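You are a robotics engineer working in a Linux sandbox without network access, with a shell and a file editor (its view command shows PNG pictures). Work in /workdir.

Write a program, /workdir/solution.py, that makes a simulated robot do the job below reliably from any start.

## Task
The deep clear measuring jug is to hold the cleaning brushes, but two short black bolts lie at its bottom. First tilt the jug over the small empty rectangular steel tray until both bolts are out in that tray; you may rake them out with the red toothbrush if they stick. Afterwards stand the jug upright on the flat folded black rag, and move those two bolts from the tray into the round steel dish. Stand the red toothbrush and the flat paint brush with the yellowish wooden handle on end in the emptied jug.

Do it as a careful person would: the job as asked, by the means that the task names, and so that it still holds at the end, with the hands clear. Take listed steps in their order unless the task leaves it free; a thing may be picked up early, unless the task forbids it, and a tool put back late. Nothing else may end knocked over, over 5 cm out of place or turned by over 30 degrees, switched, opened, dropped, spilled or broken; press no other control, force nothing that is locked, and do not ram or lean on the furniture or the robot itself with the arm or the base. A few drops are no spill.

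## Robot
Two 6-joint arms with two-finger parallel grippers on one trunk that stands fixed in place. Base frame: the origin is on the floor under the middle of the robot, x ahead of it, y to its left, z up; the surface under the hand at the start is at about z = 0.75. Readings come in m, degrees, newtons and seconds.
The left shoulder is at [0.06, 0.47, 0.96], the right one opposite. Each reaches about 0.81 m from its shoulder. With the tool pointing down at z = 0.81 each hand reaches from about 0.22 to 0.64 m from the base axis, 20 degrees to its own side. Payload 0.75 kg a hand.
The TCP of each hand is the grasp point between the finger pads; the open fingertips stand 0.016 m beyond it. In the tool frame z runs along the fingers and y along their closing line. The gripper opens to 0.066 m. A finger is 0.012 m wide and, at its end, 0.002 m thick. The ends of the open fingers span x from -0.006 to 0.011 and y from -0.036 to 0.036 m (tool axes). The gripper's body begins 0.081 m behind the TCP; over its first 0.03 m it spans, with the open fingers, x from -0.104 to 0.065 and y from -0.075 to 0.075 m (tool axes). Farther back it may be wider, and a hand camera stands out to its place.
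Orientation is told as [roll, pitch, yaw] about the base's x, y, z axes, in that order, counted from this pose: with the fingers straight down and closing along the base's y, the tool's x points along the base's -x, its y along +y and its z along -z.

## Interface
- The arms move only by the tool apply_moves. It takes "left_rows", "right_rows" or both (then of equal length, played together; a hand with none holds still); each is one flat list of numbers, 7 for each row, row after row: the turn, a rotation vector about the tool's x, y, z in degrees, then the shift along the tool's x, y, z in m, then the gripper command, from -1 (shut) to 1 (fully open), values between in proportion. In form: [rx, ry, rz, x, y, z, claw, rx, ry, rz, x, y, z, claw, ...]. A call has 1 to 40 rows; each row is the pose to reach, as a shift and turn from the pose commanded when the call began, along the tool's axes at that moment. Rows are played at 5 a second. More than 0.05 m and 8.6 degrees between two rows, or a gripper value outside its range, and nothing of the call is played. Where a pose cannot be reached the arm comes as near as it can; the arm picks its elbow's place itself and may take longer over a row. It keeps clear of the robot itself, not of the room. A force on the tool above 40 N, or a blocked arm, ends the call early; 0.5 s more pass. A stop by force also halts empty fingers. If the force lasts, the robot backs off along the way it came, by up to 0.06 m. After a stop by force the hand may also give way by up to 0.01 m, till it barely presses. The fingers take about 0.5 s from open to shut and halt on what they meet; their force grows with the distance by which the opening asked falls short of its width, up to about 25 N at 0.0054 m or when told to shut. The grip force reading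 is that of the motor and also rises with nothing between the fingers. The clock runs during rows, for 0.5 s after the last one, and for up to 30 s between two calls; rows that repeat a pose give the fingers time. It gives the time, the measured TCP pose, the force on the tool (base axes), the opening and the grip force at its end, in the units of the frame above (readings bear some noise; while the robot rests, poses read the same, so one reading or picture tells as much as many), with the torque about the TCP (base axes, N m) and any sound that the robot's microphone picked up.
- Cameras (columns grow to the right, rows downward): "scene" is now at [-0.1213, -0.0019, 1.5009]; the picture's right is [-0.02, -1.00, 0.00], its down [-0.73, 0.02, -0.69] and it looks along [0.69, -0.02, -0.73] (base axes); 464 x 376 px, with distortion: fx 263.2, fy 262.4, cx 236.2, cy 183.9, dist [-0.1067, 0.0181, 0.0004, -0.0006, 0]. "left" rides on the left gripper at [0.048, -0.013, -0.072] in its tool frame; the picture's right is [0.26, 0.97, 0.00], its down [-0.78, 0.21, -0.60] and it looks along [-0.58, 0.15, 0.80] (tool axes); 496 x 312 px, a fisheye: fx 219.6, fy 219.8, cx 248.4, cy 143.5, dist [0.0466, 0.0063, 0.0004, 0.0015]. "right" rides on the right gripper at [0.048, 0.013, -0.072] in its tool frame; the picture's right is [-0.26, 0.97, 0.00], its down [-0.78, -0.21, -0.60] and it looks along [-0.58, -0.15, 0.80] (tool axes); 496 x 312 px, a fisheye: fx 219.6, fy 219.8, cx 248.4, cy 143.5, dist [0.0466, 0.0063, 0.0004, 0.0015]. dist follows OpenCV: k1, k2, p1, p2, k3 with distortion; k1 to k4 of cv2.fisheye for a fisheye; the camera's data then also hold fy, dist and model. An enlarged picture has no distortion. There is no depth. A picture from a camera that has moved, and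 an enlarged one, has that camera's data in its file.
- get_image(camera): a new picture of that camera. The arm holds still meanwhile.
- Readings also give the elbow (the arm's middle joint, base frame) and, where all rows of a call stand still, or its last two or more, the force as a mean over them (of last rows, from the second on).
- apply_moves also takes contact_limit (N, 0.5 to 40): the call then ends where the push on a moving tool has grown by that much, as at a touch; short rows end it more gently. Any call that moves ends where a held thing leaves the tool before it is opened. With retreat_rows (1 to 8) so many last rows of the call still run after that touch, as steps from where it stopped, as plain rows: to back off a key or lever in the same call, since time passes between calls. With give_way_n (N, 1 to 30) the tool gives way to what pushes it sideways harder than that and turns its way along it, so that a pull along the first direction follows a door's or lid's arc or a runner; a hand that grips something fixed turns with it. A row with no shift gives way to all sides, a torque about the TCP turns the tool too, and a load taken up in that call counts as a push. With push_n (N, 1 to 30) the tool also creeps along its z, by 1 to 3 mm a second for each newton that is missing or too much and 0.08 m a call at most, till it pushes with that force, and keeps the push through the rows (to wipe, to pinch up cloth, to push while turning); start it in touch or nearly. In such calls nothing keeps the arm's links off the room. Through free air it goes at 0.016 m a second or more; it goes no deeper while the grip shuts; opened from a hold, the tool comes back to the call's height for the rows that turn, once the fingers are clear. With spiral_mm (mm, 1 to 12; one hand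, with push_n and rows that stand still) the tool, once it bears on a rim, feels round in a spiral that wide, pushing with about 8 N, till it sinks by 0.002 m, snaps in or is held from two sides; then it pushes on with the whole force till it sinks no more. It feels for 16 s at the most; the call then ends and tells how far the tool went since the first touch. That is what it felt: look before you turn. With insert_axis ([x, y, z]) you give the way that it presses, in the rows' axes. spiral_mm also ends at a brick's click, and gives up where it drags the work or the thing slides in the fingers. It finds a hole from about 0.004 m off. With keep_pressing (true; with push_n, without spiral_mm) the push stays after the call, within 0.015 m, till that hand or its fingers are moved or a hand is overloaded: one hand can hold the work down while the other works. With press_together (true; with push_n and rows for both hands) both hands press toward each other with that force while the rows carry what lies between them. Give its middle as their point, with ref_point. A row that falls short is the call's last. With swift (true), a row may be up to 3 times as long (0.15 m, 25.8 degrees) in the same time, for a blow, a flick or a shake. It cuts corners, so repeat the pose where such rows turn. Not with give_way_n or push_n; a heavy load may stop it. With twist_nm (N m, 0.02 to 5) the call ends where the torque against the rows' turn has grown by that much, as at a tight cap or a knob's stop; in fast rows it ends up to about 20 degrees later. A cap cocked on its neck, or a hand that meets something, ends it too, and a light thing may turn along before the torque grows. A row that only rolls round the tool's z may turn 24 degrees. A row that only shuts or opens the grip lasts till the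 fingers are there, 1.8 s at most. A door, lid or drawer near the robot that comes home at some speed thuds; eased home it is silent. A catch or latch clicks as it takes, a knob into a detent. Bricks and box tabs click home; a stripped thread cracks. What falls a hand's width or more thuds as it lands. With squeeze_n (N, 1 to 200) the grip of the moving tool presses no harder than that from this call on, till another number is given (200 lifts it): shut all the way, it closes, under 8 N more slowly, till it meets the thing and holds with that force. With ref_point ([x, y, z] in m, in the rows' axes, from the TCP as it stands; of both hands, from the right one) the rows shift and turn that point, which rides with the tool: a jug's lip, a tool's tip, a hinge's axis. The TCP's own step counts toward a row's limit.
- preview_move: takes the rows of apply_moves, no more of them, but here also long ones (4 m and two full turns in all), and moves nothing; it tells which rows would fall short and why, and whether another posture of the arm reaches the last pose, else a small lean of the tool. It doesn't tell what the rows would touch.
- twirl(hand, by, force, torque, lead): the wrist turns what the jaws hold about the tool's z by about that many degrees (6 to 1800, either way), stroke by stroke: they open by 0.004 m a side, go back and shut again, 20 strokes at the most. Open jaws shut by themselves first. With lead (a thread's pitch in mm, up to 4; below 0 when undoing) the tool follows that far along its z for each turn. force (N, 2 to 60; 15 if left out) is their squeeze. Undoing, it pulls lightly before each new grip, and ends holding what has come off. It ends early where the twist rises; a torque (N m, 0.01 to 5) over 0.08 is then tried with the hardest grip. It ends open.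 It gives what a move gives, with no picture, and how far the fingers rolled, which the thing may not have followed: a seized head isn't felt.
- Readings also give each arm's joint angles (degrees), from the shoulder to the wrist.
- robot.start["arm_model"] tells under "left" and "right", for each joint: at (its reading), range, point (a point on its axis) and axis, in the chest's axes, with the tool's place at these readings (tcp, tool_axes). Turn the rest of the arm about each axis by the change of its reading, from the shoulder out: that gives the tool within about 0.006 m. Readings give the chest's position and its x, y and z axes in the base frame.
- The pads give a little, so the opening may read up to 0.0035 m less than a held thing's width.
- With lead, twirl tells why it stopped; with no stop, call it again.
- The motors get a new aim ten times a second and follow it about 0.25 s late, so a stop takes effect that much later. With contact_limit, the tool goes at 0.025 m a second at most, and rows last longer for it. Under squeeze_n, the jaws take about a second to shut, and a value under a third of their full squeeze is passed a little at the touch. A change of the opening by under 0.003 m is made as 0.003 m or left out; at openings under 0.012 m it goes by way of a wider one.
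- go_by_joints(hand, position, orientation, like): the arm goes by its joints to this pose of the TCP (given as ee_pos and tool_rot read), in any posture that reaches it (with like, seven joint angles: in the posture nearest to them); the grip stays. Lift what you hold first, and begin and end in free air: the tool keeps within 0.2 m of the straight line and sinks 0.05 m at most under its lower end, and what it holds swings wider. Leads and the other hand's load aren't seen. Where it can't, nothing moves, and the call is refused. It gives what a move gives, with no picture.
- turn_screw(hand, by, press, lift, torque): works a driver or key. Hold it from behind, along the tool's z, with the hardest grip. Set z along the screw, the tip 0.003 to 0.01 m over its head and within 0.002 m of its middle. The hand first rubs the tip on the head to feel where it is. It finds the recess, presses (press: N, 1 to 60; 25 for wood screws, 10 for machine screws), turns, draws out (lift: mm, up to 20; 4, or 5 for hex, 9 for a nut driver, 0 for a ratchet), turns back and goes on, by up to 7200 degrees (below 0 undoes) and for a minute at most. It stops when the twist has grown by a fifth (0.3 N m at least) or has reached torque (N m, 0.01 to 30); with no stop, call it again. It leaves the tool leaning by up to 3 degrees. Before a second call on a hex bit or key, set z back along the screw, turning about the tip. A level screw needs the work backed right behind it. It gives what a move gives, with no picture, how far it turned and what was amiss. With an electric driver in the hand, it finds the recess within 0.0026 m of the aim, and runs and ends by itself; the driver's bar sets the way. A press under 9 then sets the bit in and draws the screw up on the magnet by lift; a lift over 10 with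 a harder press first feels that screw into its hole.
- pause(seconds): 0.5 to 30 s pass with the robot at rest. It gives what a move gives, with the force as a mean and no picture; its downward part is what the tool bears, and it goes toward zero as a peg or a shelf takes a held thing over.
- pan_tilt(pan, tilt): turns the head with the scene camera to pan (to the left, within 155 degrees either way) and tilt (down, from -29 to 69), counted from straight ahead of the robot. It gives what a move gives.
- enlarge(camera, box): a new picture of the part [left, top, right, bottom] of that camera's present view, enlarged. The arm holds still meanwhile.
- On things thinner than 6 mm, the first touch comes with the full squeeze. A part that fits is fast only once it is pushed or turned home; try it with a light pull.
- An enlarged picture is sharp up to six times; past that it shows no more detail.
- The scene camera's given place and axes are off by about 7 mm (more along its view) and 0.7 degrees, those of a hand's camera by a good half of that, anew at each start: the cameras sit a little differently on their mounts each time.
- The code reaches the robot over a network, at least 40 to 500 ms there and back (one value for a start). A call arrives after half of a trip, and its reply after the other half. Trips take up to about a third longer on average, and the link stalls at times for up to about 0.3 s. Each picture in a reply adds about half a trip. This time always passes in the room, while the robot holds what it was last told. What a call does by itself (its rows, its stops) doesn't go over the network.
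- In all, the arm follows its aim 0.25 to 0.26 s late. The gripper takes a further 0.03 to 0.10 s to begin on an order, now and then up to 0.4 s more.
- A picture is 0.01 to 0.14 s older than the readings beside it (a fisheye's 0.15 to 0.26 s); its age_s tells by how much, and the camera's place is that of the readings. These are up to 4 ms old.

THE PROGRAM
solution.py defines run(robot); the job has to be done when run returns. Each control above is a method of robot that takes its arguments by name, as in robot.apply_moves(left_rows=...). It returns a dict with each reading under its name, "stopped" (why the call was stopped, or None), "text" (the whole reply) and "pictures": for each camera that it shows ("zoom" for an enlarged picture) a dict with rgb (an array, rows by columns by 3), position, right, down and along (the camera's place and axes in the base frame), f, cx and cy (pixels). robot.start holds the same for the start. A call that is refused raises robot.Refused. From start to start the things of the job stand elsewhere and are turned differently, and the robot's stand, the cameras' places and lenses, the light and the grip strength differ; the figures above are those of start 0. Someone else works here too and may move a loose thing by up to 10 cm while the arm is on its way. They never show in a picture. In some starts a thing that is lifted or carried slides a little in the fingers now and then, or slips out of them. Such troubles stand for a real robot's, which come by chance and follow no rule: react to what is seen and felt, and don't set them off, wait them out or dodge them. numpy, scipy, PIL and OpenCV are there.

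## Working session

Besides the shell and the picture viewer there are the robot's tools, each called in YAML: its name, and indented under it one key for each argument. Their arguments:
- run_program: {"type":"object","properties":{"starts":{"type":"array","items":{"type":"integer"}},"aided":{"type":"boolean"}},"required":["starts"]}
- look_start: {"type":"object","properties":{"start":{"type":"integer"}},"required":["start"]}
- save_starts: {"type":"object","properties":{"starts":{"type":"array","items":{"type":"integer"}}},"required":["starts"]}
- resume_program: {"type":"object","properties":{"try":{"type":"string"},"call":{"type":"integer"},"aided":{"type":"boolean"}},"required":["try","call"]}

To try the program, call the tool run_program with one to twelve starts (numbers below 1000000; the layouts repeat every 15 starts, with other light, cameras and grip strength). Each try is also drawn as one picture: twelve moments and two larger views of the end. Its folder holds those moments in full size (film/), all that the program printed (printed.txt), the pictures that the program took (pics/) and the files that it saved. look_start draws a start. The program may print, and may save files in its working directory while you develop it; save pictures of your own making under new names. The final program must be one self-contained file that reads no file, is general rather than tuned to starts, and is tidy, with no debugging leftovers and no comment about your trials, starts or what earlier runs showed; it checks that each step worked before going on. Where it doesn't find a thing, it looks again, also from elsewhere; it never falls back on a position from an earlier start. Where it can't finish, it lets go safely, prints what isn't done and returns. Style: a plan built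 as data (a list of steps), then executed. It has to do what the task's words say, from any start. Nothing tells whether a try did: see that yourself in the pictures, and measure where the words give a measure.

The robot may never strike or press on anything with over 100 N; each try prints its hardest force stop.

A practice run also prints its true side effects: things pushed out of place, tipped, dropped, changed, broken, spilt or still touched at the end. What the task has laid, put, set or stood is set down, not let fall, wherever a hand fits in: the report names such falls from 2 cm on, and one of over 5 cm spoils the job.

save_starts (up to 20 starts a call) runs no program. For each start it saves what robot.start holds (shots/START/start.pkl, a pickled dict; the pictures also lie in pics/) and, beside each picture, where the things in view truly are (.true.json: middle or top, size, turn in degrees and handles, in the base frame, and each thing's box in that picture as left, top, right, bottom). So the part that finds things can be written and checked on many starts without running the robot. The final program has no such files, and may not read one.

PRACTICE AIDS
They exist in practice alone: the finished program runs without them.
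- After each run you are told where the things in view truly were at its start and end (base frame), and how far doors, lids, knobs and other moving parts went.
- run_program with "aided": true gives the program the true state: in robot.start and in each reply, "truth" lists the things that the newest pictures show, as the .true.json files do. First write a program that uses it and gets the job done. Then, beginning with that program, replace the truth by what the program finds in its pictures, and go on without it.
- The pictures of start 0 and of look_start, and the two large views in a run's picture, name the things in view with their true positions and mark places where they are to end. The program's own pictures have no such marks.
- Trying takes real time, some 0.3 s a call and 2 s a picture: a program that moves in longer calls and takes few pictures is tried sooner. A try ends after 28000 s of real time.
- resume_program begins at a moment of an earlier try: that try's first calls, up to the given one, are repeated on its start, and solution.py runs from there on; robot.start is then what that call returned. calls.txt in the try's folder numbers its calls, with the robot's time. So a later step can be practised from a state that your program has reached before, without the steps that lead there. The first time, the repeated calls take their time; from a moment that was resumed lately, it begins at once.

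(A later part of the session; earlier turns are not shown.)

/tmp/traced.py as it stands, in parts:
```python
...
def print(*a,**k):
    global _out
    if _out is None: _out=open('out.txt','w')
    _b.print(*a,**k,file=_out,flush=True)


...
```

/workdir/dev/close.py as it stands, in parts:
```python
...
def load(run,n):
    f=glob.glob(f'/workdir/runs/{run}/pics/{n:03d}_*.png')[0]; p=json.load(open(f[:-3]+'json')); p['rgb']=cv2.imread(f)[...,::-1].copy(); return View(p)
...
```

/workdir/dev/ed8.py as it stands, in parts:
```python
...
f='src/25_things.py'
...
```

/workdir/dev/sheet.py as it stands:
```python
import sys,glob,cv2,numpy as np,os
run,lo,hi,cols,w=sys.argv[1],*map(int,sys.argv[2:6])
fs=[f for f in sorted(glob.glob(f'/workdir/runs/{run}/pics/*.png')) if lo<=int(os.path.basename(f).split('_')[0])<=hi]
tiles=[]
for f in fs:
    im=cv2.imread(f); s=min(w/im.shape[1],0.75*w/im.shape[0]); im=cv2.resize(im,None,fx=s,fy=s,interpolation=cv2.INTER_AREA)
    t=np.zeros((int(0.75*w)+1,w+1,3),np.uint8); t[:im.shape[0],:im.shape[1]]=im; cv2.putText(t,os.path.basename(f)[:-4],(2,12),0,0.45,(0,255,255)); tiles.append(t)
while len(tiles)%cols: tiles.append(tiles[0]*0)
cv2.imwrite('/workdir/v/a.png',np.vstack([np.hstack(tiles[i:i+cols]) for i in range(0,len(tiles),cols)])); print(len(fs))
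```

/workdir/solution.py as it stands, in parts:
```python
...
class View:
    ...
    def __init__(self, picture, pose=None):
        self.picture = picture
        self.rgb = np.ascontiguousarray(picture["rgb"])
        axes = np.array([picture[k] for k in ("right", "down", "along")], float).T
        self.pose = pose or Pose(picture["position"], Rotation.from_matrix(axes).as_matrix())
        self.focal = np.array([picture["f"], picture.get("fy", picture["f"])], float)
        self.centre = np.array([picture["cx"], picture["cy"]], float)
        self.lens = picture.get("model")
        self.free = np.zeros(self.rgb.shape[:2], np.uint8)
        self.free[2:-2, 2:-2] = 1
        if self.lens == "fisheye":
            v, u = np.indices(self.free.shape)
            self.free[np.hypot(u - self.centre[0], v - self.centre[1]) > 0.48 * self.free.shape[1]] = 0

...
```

run_program:
  starts: [337,338,339,340,341,342,343,344,345,346,347,348]
  aided: false

```text
start 337: the program ran to its end; ended at 674 s after 289 calls; force stops 0; side effects: none; picture: runs/050_start337/film.png
truly, at the start (base frame, m): measuring jug middle [0.45, -0.015, 0.822], turned -90.0 degrees; small steel tray middle [0.43, -0.28, 0.766], turned -90.0 degrees; folded dark rag middle [0.383, 0.216, 0.757], turned 6.0 degrees; steel parts dish middle [0.702, -0.147, 0.771], turned 81.0 degrees; old toothbrush middle [0.34, -0.078, 0.757], turned -84.0 degrees; parts brush middle [0.275, -0.1, 0.754], turned -140.0 degrees
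truly, at the end (base frame, m): measuring jug middle [0.456, 0.226, 0.827], turned 1.0 degrees; small steel tray middle [0.43, -0.28, 0.766], turned -90.0 degrees; folded dark rag middle [0.383, 0.216, 0.757], turned 6.0 degrees; short bolt middle [0.687, -0.14, 0.769], turned -169.0 degrees; steel parts dish middle [0.702, -0.147, 0.771], turned 81.0 degrees; short bolt middle [0.69, -0.159, 0.769], turned -161.0 degrees; old toothbrush middle [0.422, 0.193, 0.84], turned 59.0 degrees; parts brush middle [0.472, 0.243, 0.833], turned -150.0 degrees; unwashed fork leg middle [0.283, -0.838, 0.772], turned -90.0 degrees; green cloth middle [0.437, -0.506, 0.762], its own corners [[0.346, -0.53, 0.751], [0.424, -0.582, 0.751], [0.491, -0.472, 0.751], [0.333, -0.475, 0.751]], 46% lying open; red screwdriver middle [0.527, 0.73, 0.77], turned -32.0 degrees; fork inner tube middle [0.372, -0.89, 0.762], turned 0.0 degrees
truly, parts that move: blow gun trigger turns from 0 (shut) to 20 (open) degrees: -0 at the start, -0 to -0 on the way, -0 at the end
The job is done.

start 338: the program ran to its end; ended at 755 s after 316 calls; force stops 0; side effects: none; picture: runs/050_start338/film.png
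truly, at the start (base frame, m): measuring jug middle [0.45, -0.115, 0.822], turned -90.0 degrees; small steel tray middle [0.43, -0.38, 0.766], turned -90.0 degrees; folded dark rag middle [0.356, 0.153, 0.757], turned 164.0 degrees; steel parts dish middle [0.712, -0.185, 0.771], turned 132.0 degrees; old toothbrush middle [0.289, -0.1, 0.757], turned 128.0 degrees; parts brush middle [0.248, -0.297, 0.754], turned -89.0 degrees
truly, at the end (base frame, m): measuring jug middle [0.301, 0.162, 0.827], turned -50.0 degrees; small steel tray middle [0.43, -0.38, 0.766], turned -90.0 degrees; folded dark rag middle [0.356, 0.156, 0.757], turned 163.0 degrees; short bolt middle [0.702, -0.206, 0.769], turned -165.0 degrees; steel parts dish middle [0.712, -0.185, 0.771], turned 132.0 degrees; short bolt middle [0.682, -0.189, 0.769], turned -155.0 degrees; old toothbrush middle [0.297, 0.134, 0.838], turned 100.0 degrees; parts brush middle [0.307, 0.202, 0.832], turned -120.0 degrees; green cloth middle [0.437, -0.605, 0.762], its own corners [[0.346, -0.63, 0.751], [0.424, -0.682, 0.751], [0.491, -0.572, 0.751], [0.333, -0.575, 0.751]], 46% lying open; red screwdriver middle [0.527, 0.63, 0.77], turned -32.0 degrees; unwashed fork leg middle [0.283, -0.938, 0.772], turned -90.0 degrees; ratchet handle middle [0.579, 0.722, 0.804], turned -165.0 degrees; club hammer middle [0.662, 0.707, 0.789], turned -163.0 degrees
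truly, parts that move: blow gun trigger turns from 0 (shut) to 20 (open) degrees: -0 at the start, -0 to -0 on the way, -0 at the end
The job is done.

start 339: the program ran to its end; ended at 689 s after 290 calls; force stops 0; side effects: none; picture: runs/050_start339/film.png
truly, at the start (base frame, m): measuring jug middle [0.45, -0.065, 0.822], turned -90.0 degrees; small steel tray middle [0.43, -0.33, 0.766], turned -90.0 degrees; folded dark rag middle [0.352, 0.149, 0.757], turned -24.0 degrees; short bolt middle [0.45, -0.043, 0.759], turned -90.0 degrees; steel parts dish middle [0.723, -0.218, 0.771], turned 21.0 degrees; short bolt middle [0.45, -0.083, 0.759], turned -90.0 degrees; old toothbrush middle [0.34, -0.142, 0.757], turned -90.0 degrees; parts brush middle [0.257, -0.156, 0.754], turned -93.0 degrees; green cloth middle [0.437, -0.556, 0.762], its own corners [[0.346, -0.58, 0.751], [0.424, -0.632, 0.751], [0.491, -0.522, 0.751], [0.333, -0.525, 0.751]], 46% lying open
truly, at the end (base frame, m): measuring jug middle [0.409, 0.117, 0.827], turned -58.0 degrees; small steel tray middle [0.43, -0.33, 0.766], turned -90.0 degrees; folded dark rag middle [0.352, 0.15, 0.757], turned -24.0 degrees; short bolt middle [0.683, -0.22, 0.769], turned -179.0 degrees; steel parts dish middle [0.723, -0.218, 0.771], turned 21.0 degrees; short bolt middle [0.701, -0.21, 0.769], turned 160.0 degrees; old toothbrush middle [0.384, 0.097, 0.84], turned 60.0 degrees; parts brush middle [0.43, 0.147, 0.832], turned -143.0 degrees; green cloth middle [0.437, -0.556, 0.762], its own corners [[0.346, -0.58, 0.751], [0.424, -0.632, 0.751], [0.491, -0.522, 0.751], [0.333, -0.525, 0.751]], 46% lying open; unwashed fork leg middle [0.283, -0.888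, 0.772], turned -90.0 degrees; red screwdriver middle [0.527, 0.68, 0.77], turned -32.0 degrees
truly, parts that move: blow gun trigger turns from 0 (shut) to 20 (open) degrees: -0 at the start, -0 to -0 on the way, -0 at the end
The job is done.

start 340: the program ran to its end; ended at 780 s after 300 calls; force stops 0; side effects: none; picture: runs/050_start340/film.png
truly, at the start (base frame, m): measuring jug middle [0.45, -0.115, 0.822], turned -90.0 degrees; small steel tray middle [0.43, -0.38, 0.766], turned -90.0 degrees; folded dark rag middle [0.336, 0.141, 0.757], turned -75.0 degrees; short bolt middle [0.45, -0.092, 0.759], turned -90.0 degrees; steel parts dish middle [0.744, -0.264, 0.771], turned -90.0 degrees; short bolt middle [0.45, -0.132, 0.759], turned -90.0 degrees; old toothbrush middle [0.292, -0.106, 0.757], turned -146.0 degrees; parts brush middle [0.28, -0.257, 0.754], turned -90.0 degrees; 14 mm socket middle [0.572, 0.569, 0.769], turned -90.0 degrees; red screwdriver middle [0.527, 0.63, 0.77], turned -32.0 degrees; green cloth middle [0.437, -0.605, 0.762], its own corners [[0.346, -0.63, 0.751], [0.424, -0.682, 0.751], [0.491, -0.572, 0.751], [0.333, -0.575, 0.751]], 46% lying open; club hammer middle [0.662, 0.707, 0.789], turned -163.0 degrees; blue pliers middle [0.623, 0.642, 0.764], turned 16.0 degrees; ratchet handle middle [0.579, 0.722, 0.804], turned -165.0 degrees
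truly, at the end (base frame, m): measuring jug middle [0.364, 0.088, 0.827], turned -10.0 degrees; small steel tray middle [0.43, -0.38, 0.766], turned -90.0 degrees; folded dark rag middle [0.336, 0.142, 0.757], turned -75.0 degrees; short bolt middle [0.72, -0.266, 0.769], turned -158.0 degrees; steel parts dish middle [0.744, -0.264, 0.771], turned -90.0 degrees; short bolt middle [0.754, -0.281, 0.769], turned 171.0 degrees; old toothbrush middle [0.334, 0.12, 0.84], turned -96.0 degrees; parts brush middle [0.381, 0.107, 0.833], turned -149.0 degrees; green cloth middle [0.437, -0.605, 0.762], its own corners [[0.346, -0.63, 0.751], [0.424, -0.682, 0.751], [0.491, -0.572, 0.751], [0.333, -0.575, 0.751]], 46% lying open; red screwdriver middle [0.527, 0.63, 0.77], turned -32.0 degrees; unwashed fork leg middle [0.283, -0.938, 0.772], turned -90.0 degrees; ratchet handle middle [0.579, 0.722, 0.804], turned -165.0 degrees
truly, parts that move: blow gun trigger turns from 0 (shut) to 20 (open) degrees: -0 at the start, -0 to -0 on the way, -0 at the end
The job is done.

start 341: the program ran to its end; ended at 865 s after 338 calls; force stops 0; side effects: none; picture: runs/050_start341/film.png
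truly, at the start (base frame, m): measuring jug middle [0.45, 0.085, 0.822], turned -90.0 degrees; small steel tray middle [0.43, -0.18, 0.766], turned -90.0 degrees; folded dark rag middle [0.33, 0.436, 0.757], turned -80.0 degrees; short bolt middle [0.45, 0.108, 0.759], turned -90.0 degrees; steel parts dish middle [0.61, 0.06, 0.771], turned -92.0 degrees; old toothbrush middle [0.34, 0.009, 0.757], turned -90.0 degrees; parts brush middle [0.268, 0.023, 0.754], turned 130.0 degrees
truly, at the end (base frame, m): measuring jug middle [0.349, 0.373, 0.827], turned -39.0 degrees; small steel tray middle [0.43, -0.181, 0.766], turned -90.0 degrees; folded dark rag middle [0.329, 0.437, 0.757], turned -80.0 degrees; short bolt middle [0.63, 0.05, 0.769], turned 167.0 degrees; steel parts dish middle [0.61, 0.06, 0.771], turned -92.0 degrees; short bolt middle [0.595, 0.066, 0.769], turned 147.0 degrees; old toothbrush middle [0.332, 0.348, 0.84], turned 68.0 degrees; parts brush middle [0.359, 0.409, 0.832], turned -130.0 degrees; unwashed fork leg middle [0.283, -0.738, 0.772], turned -90.0 degrees; fork inner tube middle [0.373, -0.79, 0.762], turned 0.0 degrees; fork inner tube middle [0.413, -0.79, 0.762], turned 0.0 degrees; fork spring middle [0.457, -0.8, 0.758], turned 0.0 degrees; green cloth middle [0.437, -0.405, 0.762], its own corners [[0.346, -0.43, 0.751], [0.424, -0.482, 0.751], [0.491, -0.372, 0.751], [0.333, -0.375, 0.751]], 46% lying open; fork spring middle [0.485, -0.8, 0.758], turned 0.0 degrees
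The job is done.

start 342: the program ran to its end; ended at 673 s after 291 calls; force stops 0; side effects: none; picture: runs/050_start342/film.png
truly, at the start (base frame, m): measuring jug middle [0.45, -0.065, 0.822], turned -90.0 degrees; small steel tray middle [0.43, -0.33, 0.766], turned -90.0 degrees; folded dark rag middle [0.361, 0.134, 0.757], turned 179.0 degrees; steel parts dish middle [0.62, -0.09, 0.771], turned -169.0 degrees; old toothbrush middle [0.295, -0.047, 0.757], turned 132.0 degrees; parts brush middle [0.28, -0.207, 0.754], turned -90.0 degrees
truly, at the end (base frame, m): measuring jug middle [0.294, 0.131, 0.827], turned -140.0 degrees; small steel tray middle [0.43, -0.33, 0.766], turned -90.0 degrees; folded dark rag middle [0.362, 0.135, 0.757], turned 179.0 degrees; short bolt middle [0.614, -0.069, 0.769], turned -127.0 degrees; steel parts dish middle [0.62, -0.09, 0.771], turned -169.0 degrees; short bolt middle [0.598, -0.103, 0.769], turned -136.0 degrees; old toothbrush middle [0.309, 0.102, 0.838], turned 131.0 degrees; parts brush middle [0.341, 0.142, 0.832], turned -179.0 degrees; green cloth middle [0.437, -0.556, 0.762], its own corners [[0.346, -0.58, 0.751], [0.424, -0.632, 0.751], [0.491, -0.522, 0.751], [0.333, -0.525, 0.751]], 46% lying open; unwashed fork leg middle [0.283, -0.888, 0.772], turned -90.0 degrees; red screwdriver middle [0.527, 0.68, 0.77], turned -32.0 degrees
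truly, parts that move: blow gun trigger turns from 0 (shut) to 20 (open) degrees: -0 at the start, -0 to -0 on the way, -0 at the end
The job is done.

start 343: the program ran to its end; ended at 748 s after 288 calls; force stops 0; side effects: none; picture: runs/050_start343/film.png
truly, at the start (base frame, m): measuring jug middle [0.45, -0.115, 0.822], turned -90.0 degrees; small steel tray middle [0.43, -0.38, 0.766], turned -90.0 degrees; folded dark rag middle [0.399, 0.237, 0.757], turned -109.0 degrees; short bolt middle [0.45, -0.093, 0.759], turned -90.0 degrees; steel parts dish middle [0.715, -0.173, 0.771], turned -26.0 degrees; old toothbrush middle [0.292, -0.109, 0.757], turned 166.0 degrees; parts brush middle [0.28, -0.257, 0.754], turned -90.0 degrees
truly, at the end (base frame, m): measuring jug middle [0.383, 0.174, 0.827], turned -60.0 degrees; small steel tray middle [0.43, -0.38, 0.766], turned -90.0 degrees; folded dark rag middle [0.4, 0.238, 0.757], turned -109.0 degrees; short bolt middle [0.702, -0.165, 0.769], turned -163.0 degrees; steel parts dish middle [0.715, -0.173, 0.771], turned -26.0 degrees; short bolt middle [0.705, -0.189, 0.769], turned 11.0 degrees; old toothbrush middle [0.372, 0.153, 0.837], turned 89.0 degrees; parts brush middle [0.404, 0.207, 0.832], turned -149.0 degrees; green cloth middle [0.437, -0.606, 0.762], its own corners [[0.346, -0.63, 0.751], [0.424, -0.682, 0.751], [0.491, -0.572, 0.751], [0.333, -0.575, 0.751]], 46% lying open; red screwdriver middle [0.527, 0.63, 0.77], turned -32.0 degrees; unwashed fork leg middle [0.283, -0.938, 0.772], turned -90.0 degrees
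truly, parts that move: blow gun trigger turns from 0 (shut) to 20 (open) degrees: -0 at the start, -0 to -0 on the way, -0 at the end
The job is done.

start 344: the program ran to its end; ended at 673 s after 288 calls; force stops 0; side effects: none; picture: runs/050_start344/film.png
truly, at the start (base frame, m): measuring jug middle [0.45, -0.015, 0.822], turned -90.0 degrees; small steel tray middle [0.43, -0.28, 0.766], turned -90.0 degrees; folded dark rag middle [0.445, 0.23, 0.757], turned -87.0 degrees; short bolt middle [0.45, 0.007, 0.759], turned -90.0 degrees; steel parts dish middle [0.629, -0.037, 0.771], turned 3.0 degrees; old toothbrush middle [0.34, -0.092, 0.757], turned -90.0 degrees; parts brush middle [0.287, -0.087, 0.754], turned -83.0 degrees
truly, at the end (base frame, m): measuring jug middle [0.451, 0.164, 0.827], turned -59.0 degrees; small steel tray middle [0.43, -0.28, 0.766], turned -90.0 degrees; folded dark rag middle [0.445, 0.231, 0.757], turned -87.0 degrees; short bolt middle [0.618, -0.063, 0.769], turned -152.0 degrees; steel parts dish middle [0.629, -0.037, 0.771], turned 3.0 degrees; short bolt middle [0.634, -0.023, 0.769], turned 35.0 degrees; old toothbrush middle [0.424, 0.144, 0.84], turned 60.0 degrees; parts brush middle [0.475, 0.189, 0.832], turned -154.0 degrees; unwashed fork leg middle [0.283, -0.838, 0.772], turned -90.0 degrees; green cloth middle [0.437, -0.506, 0.762], its own corners [[0.346, -0.53, 0.751], [0.424, -0.582, 0.751], [0.491, -0.472, 0.751], [0.333, -0.475, 0.751]], 46% lying open; red screwdriver middle [0.527, 0.73, 0.77], turned -32.0 degrees; fork inner tube middle [0.372, -0.89, 0.762], turned 0.0 degrees; fork inner tube middle [0.412, -0.89, 0.762], turned 0.0 degrees
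truly, parts that move: blow gun trigger turns from 0 (shut) to 20 (open) degrees: -0 at the start, -0 to -0 on the way, -0 at the end
The job is done.

start 345: the program ran to its end; ended at 851 s after 340 calls; force stops 0; side effects: none; picture: runs/050_start345/film.png
truly, at the start (base frame, m): measuring jug middle [0.45, -0.115, 0.822], turned -90.0 degrees; small steel tray middle [0.43, -0.38, 0.766], turned -90.0 degrees; folded dark rag middle [0.397, 0.259, 0.757], turned -101.0 degrees; steel parts dish middle [0.725, -0.239, 0.771], turned -97.0 degrees; old toothbrush middle [0.34, -0.192, 0.757], turned -90.0 degrees; parts brush middle [0.27, -0.205, 0.754], turned -125.0 degrees
truly, at the end (base frame, m): measuring jug middle [0.389, 0.193, 0.827], turned -59.0 degrees; small steel tray middle [0.43, -0.38, 0.766], turned -90.0 degrees; folded dark rag middle [0.397, 0.26, 0.757], turned -101.0 degrees; short bolt middle [0.7, -0.231, 0.769], turned -168.0 degrees; steel parts dish middle [0.725, -0.239, 0.771], turned -97.0 degrees; short bolt middle [0.747, -0.234, 0.769], turned 179.0 degrees; old toothbrush middle [0.359, 0.173, 0.84], turned 61.0 degrees; parts brush middle [0.412, 0.223, 0.833], turned -149.0 degrees; green cloth middle [0.437, -0.606, 0.762], its own corners [[0.346, -0.63, 0.751], [0.424, -0.682, 0.751], [0.491, -0.572, 0.751], [0.333, -0.575, 0.751]], 46% lying open; red screwdriver middle [0.527, 0.63, 0.77], turned -32.0 degrees; unwashed fork leg middle [0.283, -0.938, 0.772], turned -90.0 degrees; ratchet handle middle [0.579, 0.722, 0.804], turned -165.0 degrees; club hammer middle [0.662, 0.707, 0.789], turned -163.0 degrees
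truly, parts that move: blow gun trigger turns from 0 (shut) to 20 (open) degrees: -0 at the start, -0 to -0 on the way, -0 at the end
The job is done.

start 346: the program ran to its end; ended at 753 s after 310 calls; force stops 0; side effects: none; picture: runs/050_start346/film.png
truly, at the start (base frame, m): measuring jug middle [0.45, -0.015, 0.822], turned -90.0 degrees; small steel tray middle [0.43, -0.28, 0.766], turned -90.0 degrees; folded dark rag middle [0.349, 0.315, 0.757], turned -55.0 degrees; steel parts dish middle [0.631, -0.041, 0.771], turned 134.0 degrees; old toothbrush middle [0.283, 0.012, 0.757], turned 150.0 degrees; parts brush middle [0.256, -0.165, 0.754], turned -112.0 degrees
truly, at the end (base frame, m): measuring jug middle [0.395, 0.273, 0.827], turned -1.0 degrees; small steel tray middle [0.43, -0.28, 0.766], turned -90.0 degrees; folded dark rag middle [0.349, 0.315, 0.757], turned -55.0 degrees; short bolt middle [0.619, -0.062, 0.769], turned -152.0 degrees; steel parts dish middle [0.631, -0.041, 0.771], turned 134.0 degrees; short bolt middle [0.639, -0.015, 0.769], turned -132.0 degrees; old toothbrush middle [0.377, 0.24, 0.839], turned 85.0 degrees; parts brush middle [0.384, 0.308, 0.833], turned -104.0 degrees; unwashed fork leg middle [0.283, -0.838, 0.772], turned -90.0 degrees; green cloth middle [0.437, -0.505, 0.762], its own corners [[0.346, -0.53, 0.751], [0.424, -0.582, 0.751], [0.491, -0.472, 0.751], [0.333, -0.475, 0.751]], 46% lying open; red screwdriver middle [0.527, 0.73, 0.77], turned -32.0 degrees; fork inner tube middle [0.373, -0.89, 0.762], turned 0.0 degrees
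truly, parts that move: blow gun trigger turns from 0 (shut) to 20 (open) degrees: -0 at the start, -0 to -0 on the way, -0 at the end
While trying to stand the toothbrush in the jug: the toothbrush is no longer seen in its place.
The job is done.

start 347: the program ran to its end; ended at 719 s after 309 calls; force stops 0; side effects: none; picture: runs/050_start347/film.png
truly, at the start (base frame, m): measuring jug middle [0.45, -0.115, 0.822], turned -90.0 degrees; small steel tray middle [0.43, -0.38, 0.766], turned -90.0 degrees; folded dark rag middle [0.362, 0.16, 0.757], turned 18.0 degrees; steel parts dish middle [0.713, -0.179, 0.771], turned -47.0 degrees; old toothbrush middle [0.34, -0.192, 0.757], turned -90.0 degrees; parts brush middle [0.28, -0.257, 0.754], turned -90.0 degrees
truly, at the end (base frame, m): measuring jug middle [0.422, 0.169, 0.827], turned -59.0 degrees; small steel tray middle [0.43, -0.38, 0.766], turned -90.0 degrees; folded dark rag middle [0.362, 0.161, 0.757], turned 18.0 degrees; short bolt middle [0.719, -0.165, 0.769], turned 167.0 degrees; steel parts dish middle [0.713, -0.179, 0.771], turned -47.0 degrees; short bolt middle [0.707, -0.186, 0.769], turned -179.0 degrees; old toothbrush middle [0.391, 0.15, 0.84], turned 58.0 degrees; parts brush middle [0.444, 0.202, 0.833], turned -149.0 degrees; green cloth middle [0.437, -0.606, 0.762], its own corners [[0.346, -0.63, 0.751], [0.424, -0.682, 0.751], [0.491, -0.572, 0.751], [0.333, -0.575, 0.751]], 46% lying open; red screwdriver middle [0.527, 0.63, 0.77], turned -32.0 degrees; unwashed fork leg middle [0.283, -0.938, 0.772], turned -90.0 degrees; ratchet handle middle [0.579, 0.722, 0.804], turned -165.0 degrees; club hammer middle [0.662, 0.707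, 0.789], turned -163.0 degrees
truly, parts that move: blue pliers handle turns from 0 (shut) to 30 (open) degrees: 0 at the start, 0 to 0 on the way, 0 at the end; blow gun trigger turns from 0 (shut) to 20 (open) degrees: -0 at the start, -0 to -0 on the way, -0 at the end
The job is done.

start 348: the program ran to its end; ended at 670 s after 302 calls; force stops 0; side effects: none; picture: runs/050_start348/film.png
truly, at the start (base frame, m): measuring jug middle [0.45, -0.015, 0.822], turned -90.0 degrees; small steel tray middle [0.43, -0.28, 0.766], turned -90.0 degrees; folded dark rag middle [0.349, 0.338, 0.757], turned -61.0 degrees; short bolt middle [0.45, 0.007, 0.759], turned -90.0 degrees; steel parts dish middle [0.711, -0.215, 0.771], turned -90.0 degrees; short bolt middle [0.45, -0.033, 0.759], turned -90.0 degrees; old toothbrush middle [0.281, -0.036, 0.757], turned -125.0 degrees; parts brush middle [0.239, -0.225, 0.754], turned -89.0 degrees; green cloth middle [0.437, -0.506, 0.762], its own corners [[0.346, -0.53, 0.751], [0.424, -0.582, 0.751], [0.491, -0.472, 0.751], [0.333, -0.475, 0.751]], 46% lying open
truly, at the end (base frame, m): measuring jug middle [0.376, 0.277, 0.827], turned -79.0 degrees; small steel tray middle [0.43, -0.28, 0.766], turned -90.0 degrees; folded dark rag middle [0.349, 0.338, 0.757], turned -61.0 degrees; short bolt middle [0.734, -0.196, 0.769], turned -170.0 degrees; steel parts dish middle [0.711, -0.215, 0.771], turned -90.0 degrees; short bolt middle [0.689, -0.215, 0.769], turned -157.0 degrees; old toothbrush middle [0.365, 0.255, 0.84], turned 73.0 degrees; parts brush middle [0.395, 0.319, 0.832], turned -131.0 degrees; unwashed fork leg middle [0.283, -0.838, 0.772], turned -90.0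 degrees; green cloth middle [0.437, -0.506, 0.762], its own corners [[0.346, -0.53, 0.751], [0.424, -0.582, 0.751], [0.491, -0.472, 0.751], [0.333, -0.475, 0.751]], 46% lying open; red screwdriver middle [0.527, 0.73, 0.77], turned -32.0 degrees; fork inner tube middle [0.372, -0.89, 0.762], turned 0.0 degrees
truly, parts that move: blow gun trigger turns from 0 (shut) to 20 (open) degrees: -0 at the start, -0 to -0 on the way, -0 at the end
The job is done.
```

```bash
cd /workdir && python3 - <<'EOF'
import glob,cv2,numpy as np,json,os
def tile(f,label,w=225,h=190):
    im=cv2.imread(f); s=min(w/im.shape[1],h/im.shape[0]); im=cv2.resize(im,None,fx=s,fy=s,interpolation=cv2.INTER_AREA)
    t=np.zeros((h+1,w+1,3),np.uint8); t[:im.shape[0],:im.shape[1]]=im; cv2.putText(t,label,(2,13),0,0.45,(0,255,255)); return t
T=[]
for s in range(337,349):
    fs=sorted(glob.glob(f'runs/050_start{s}/pics/*.png'))
    head=[f for f in fs if json.load(open(f[:-3]+'json'))['position'][2]>1.4]
    def aimx(f):
        j=json.load(open(f[:-3]+'json')); p,a=np.array(j['position']),np.array(j['along']); return (p+a*(0.77-p[2])/a[2])
    dish=[f for f in head if aimx(f)[0]>0.57 and aimx(f)[1]<0.12][-1]
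    T+= [tile(head[-1],f'{s} jug'),tile(dish,f'{s} dish')]
cv2.imwrite('v/b.png',np.vstack([np.hstack(T[i:i+8]) for i in range(0,24,8)]))
EOF
cd dev && python3 sheet.py 050_start346 222 275 9 200; cd ..; md5sum solution.py runs/050_start348/solution.py; grep -nE "open\(|pickle|truth|os\.|sys\.|debug|TODO|start [0-9]|trial|^import|^from" solution.py; grep -c "print(" solution.py; head -12 solution.py
```

```text
23
13010f4290313bac02732680a8d4fd4a  solution.py
13010f4290313bac02732680a8d4fd4a  runs/050_start348/solution.py
7:import functools
8:import itertools
9:import math
10:from collections import namedtuple
12:import cv2
13:import numpy as np
14:from scipy.optimize import least_squares
15:from scipy.spatial import ConvexHull, KDTree
16:from scipy.spatial.transform import Rotation
979:    trials = np.array(list(itertools.product(np.arange(-14, 14.1), np.arange(-14, 14.1), np.arange(-15, 16, 1.5))))
980:    shift = trials[np.minimum(steps(trials, np.zeros(1))[2], 0.4).sum((1, 2)).argmax()]
2
"""Empty a measuring jug of two bolts, put the bolts in a dish and stand two brushes in the jug.

The program first calibrates its arms and cameras against each other on the grain of the bench.
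It then finds each thing by its outline and colours, and works through a list of steps, each of
which is checked in new pictures before the next one begins.
"""
import functools
import itertools
import math
from collections import namedtuple

import cv2Traceback (most recent call last):
  File "<stdin>", line 11, in <module>
IndexError: list index out of range
```

View /workdir/v/b.png

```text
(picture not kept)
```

View /workdir/v/a.png

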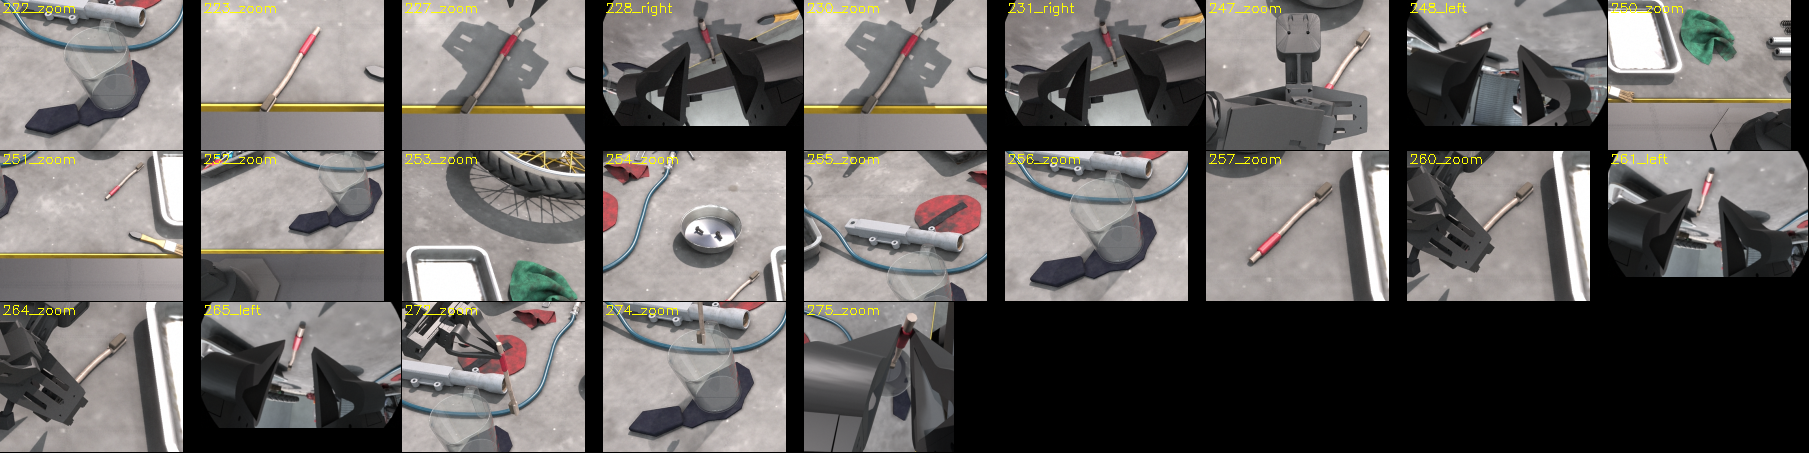

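```bash
cd /workdir && python3 - <<'EOF'
import glob,cv2,numpy as np,json
def tile(f,label,w=225,h=190):
    im=cv2.imread(f); s=min(w/im.shape[1],h/im.shape[0]); im=cv2.resize(im,None,fx=s,fy=s,interpolation=cv2.INTER_AREA)
    t=np.zeros((h+1,w+1,3),np.uint8); t[:im.shape[0],:im.shape[1]]=im; cv2.putText(t,label,(2,13),0,0.45,(0,255,255)); return t
def aimx(f):
    j=json.load(open(f[:-3]+'json')); p=np.array(j['position']); h,w=cv2.imread(f).shape[:2]
    a=np.array(j['along'])+np.array(j['right'])*(w/2-j['cx'])/j['f']+np.array(j['down'])*(h/2-j['cy'])/j['f']
    return p+a*(0.77-p[2])/a[2]
T=[]
for s in range(337,349):
    fs=sorted(glob.glob(f'runs/050_start{s}/pics/*.png'))[-30:]
    head=[f for f in fs if json.load(open(f[:-3]+'json'))['position'][2]>1.4]
    dish=[f for f in head if aimx(f)[0]>0.55 and aimx(f)[1]<0.12][-1]
    T+=[tile(head[-1],f'{s} jug'),tile(dish,f'{s} dish')]
cv2.imwrite('v/end.png',np.vstack([np.hstack(T[i:i+8]) for i in range(0,24,8)]))
EOF
```

```text
(no output)
```

View /workdir/v/end.png

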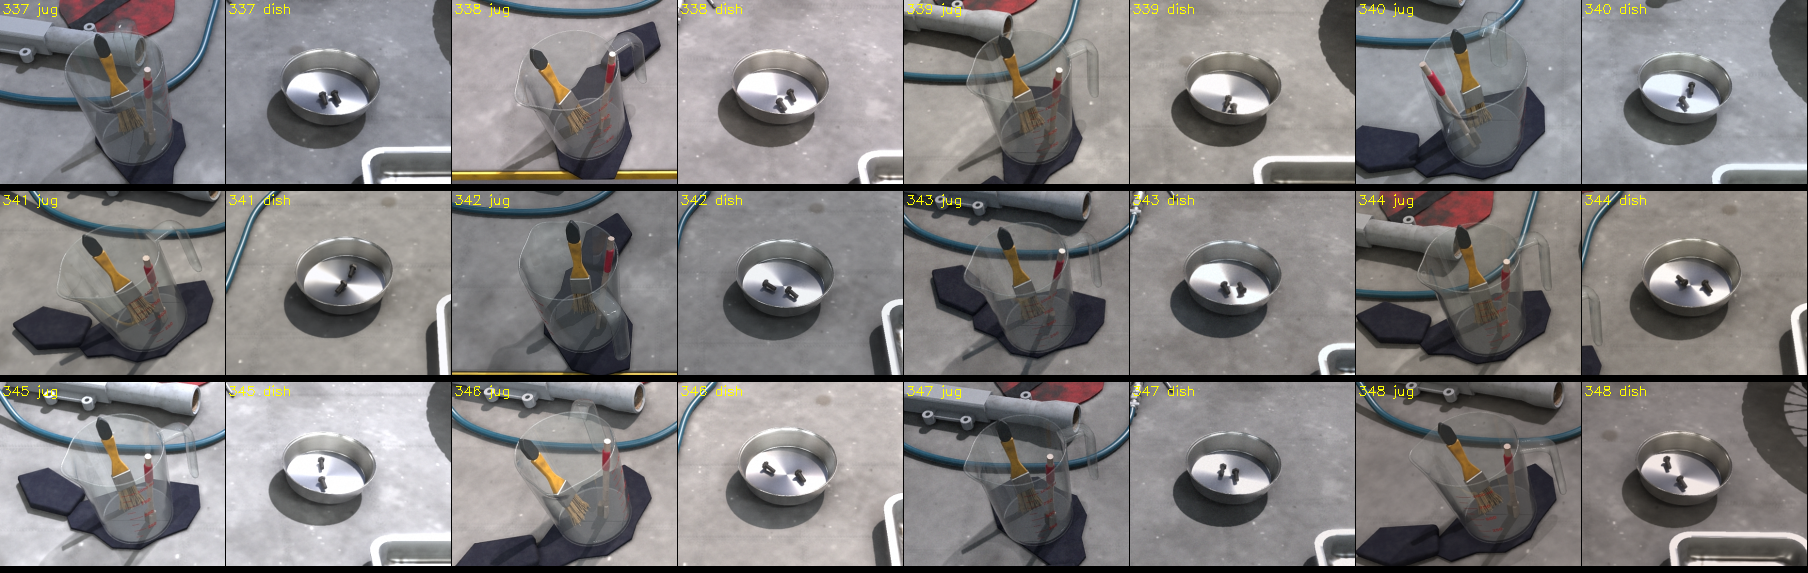

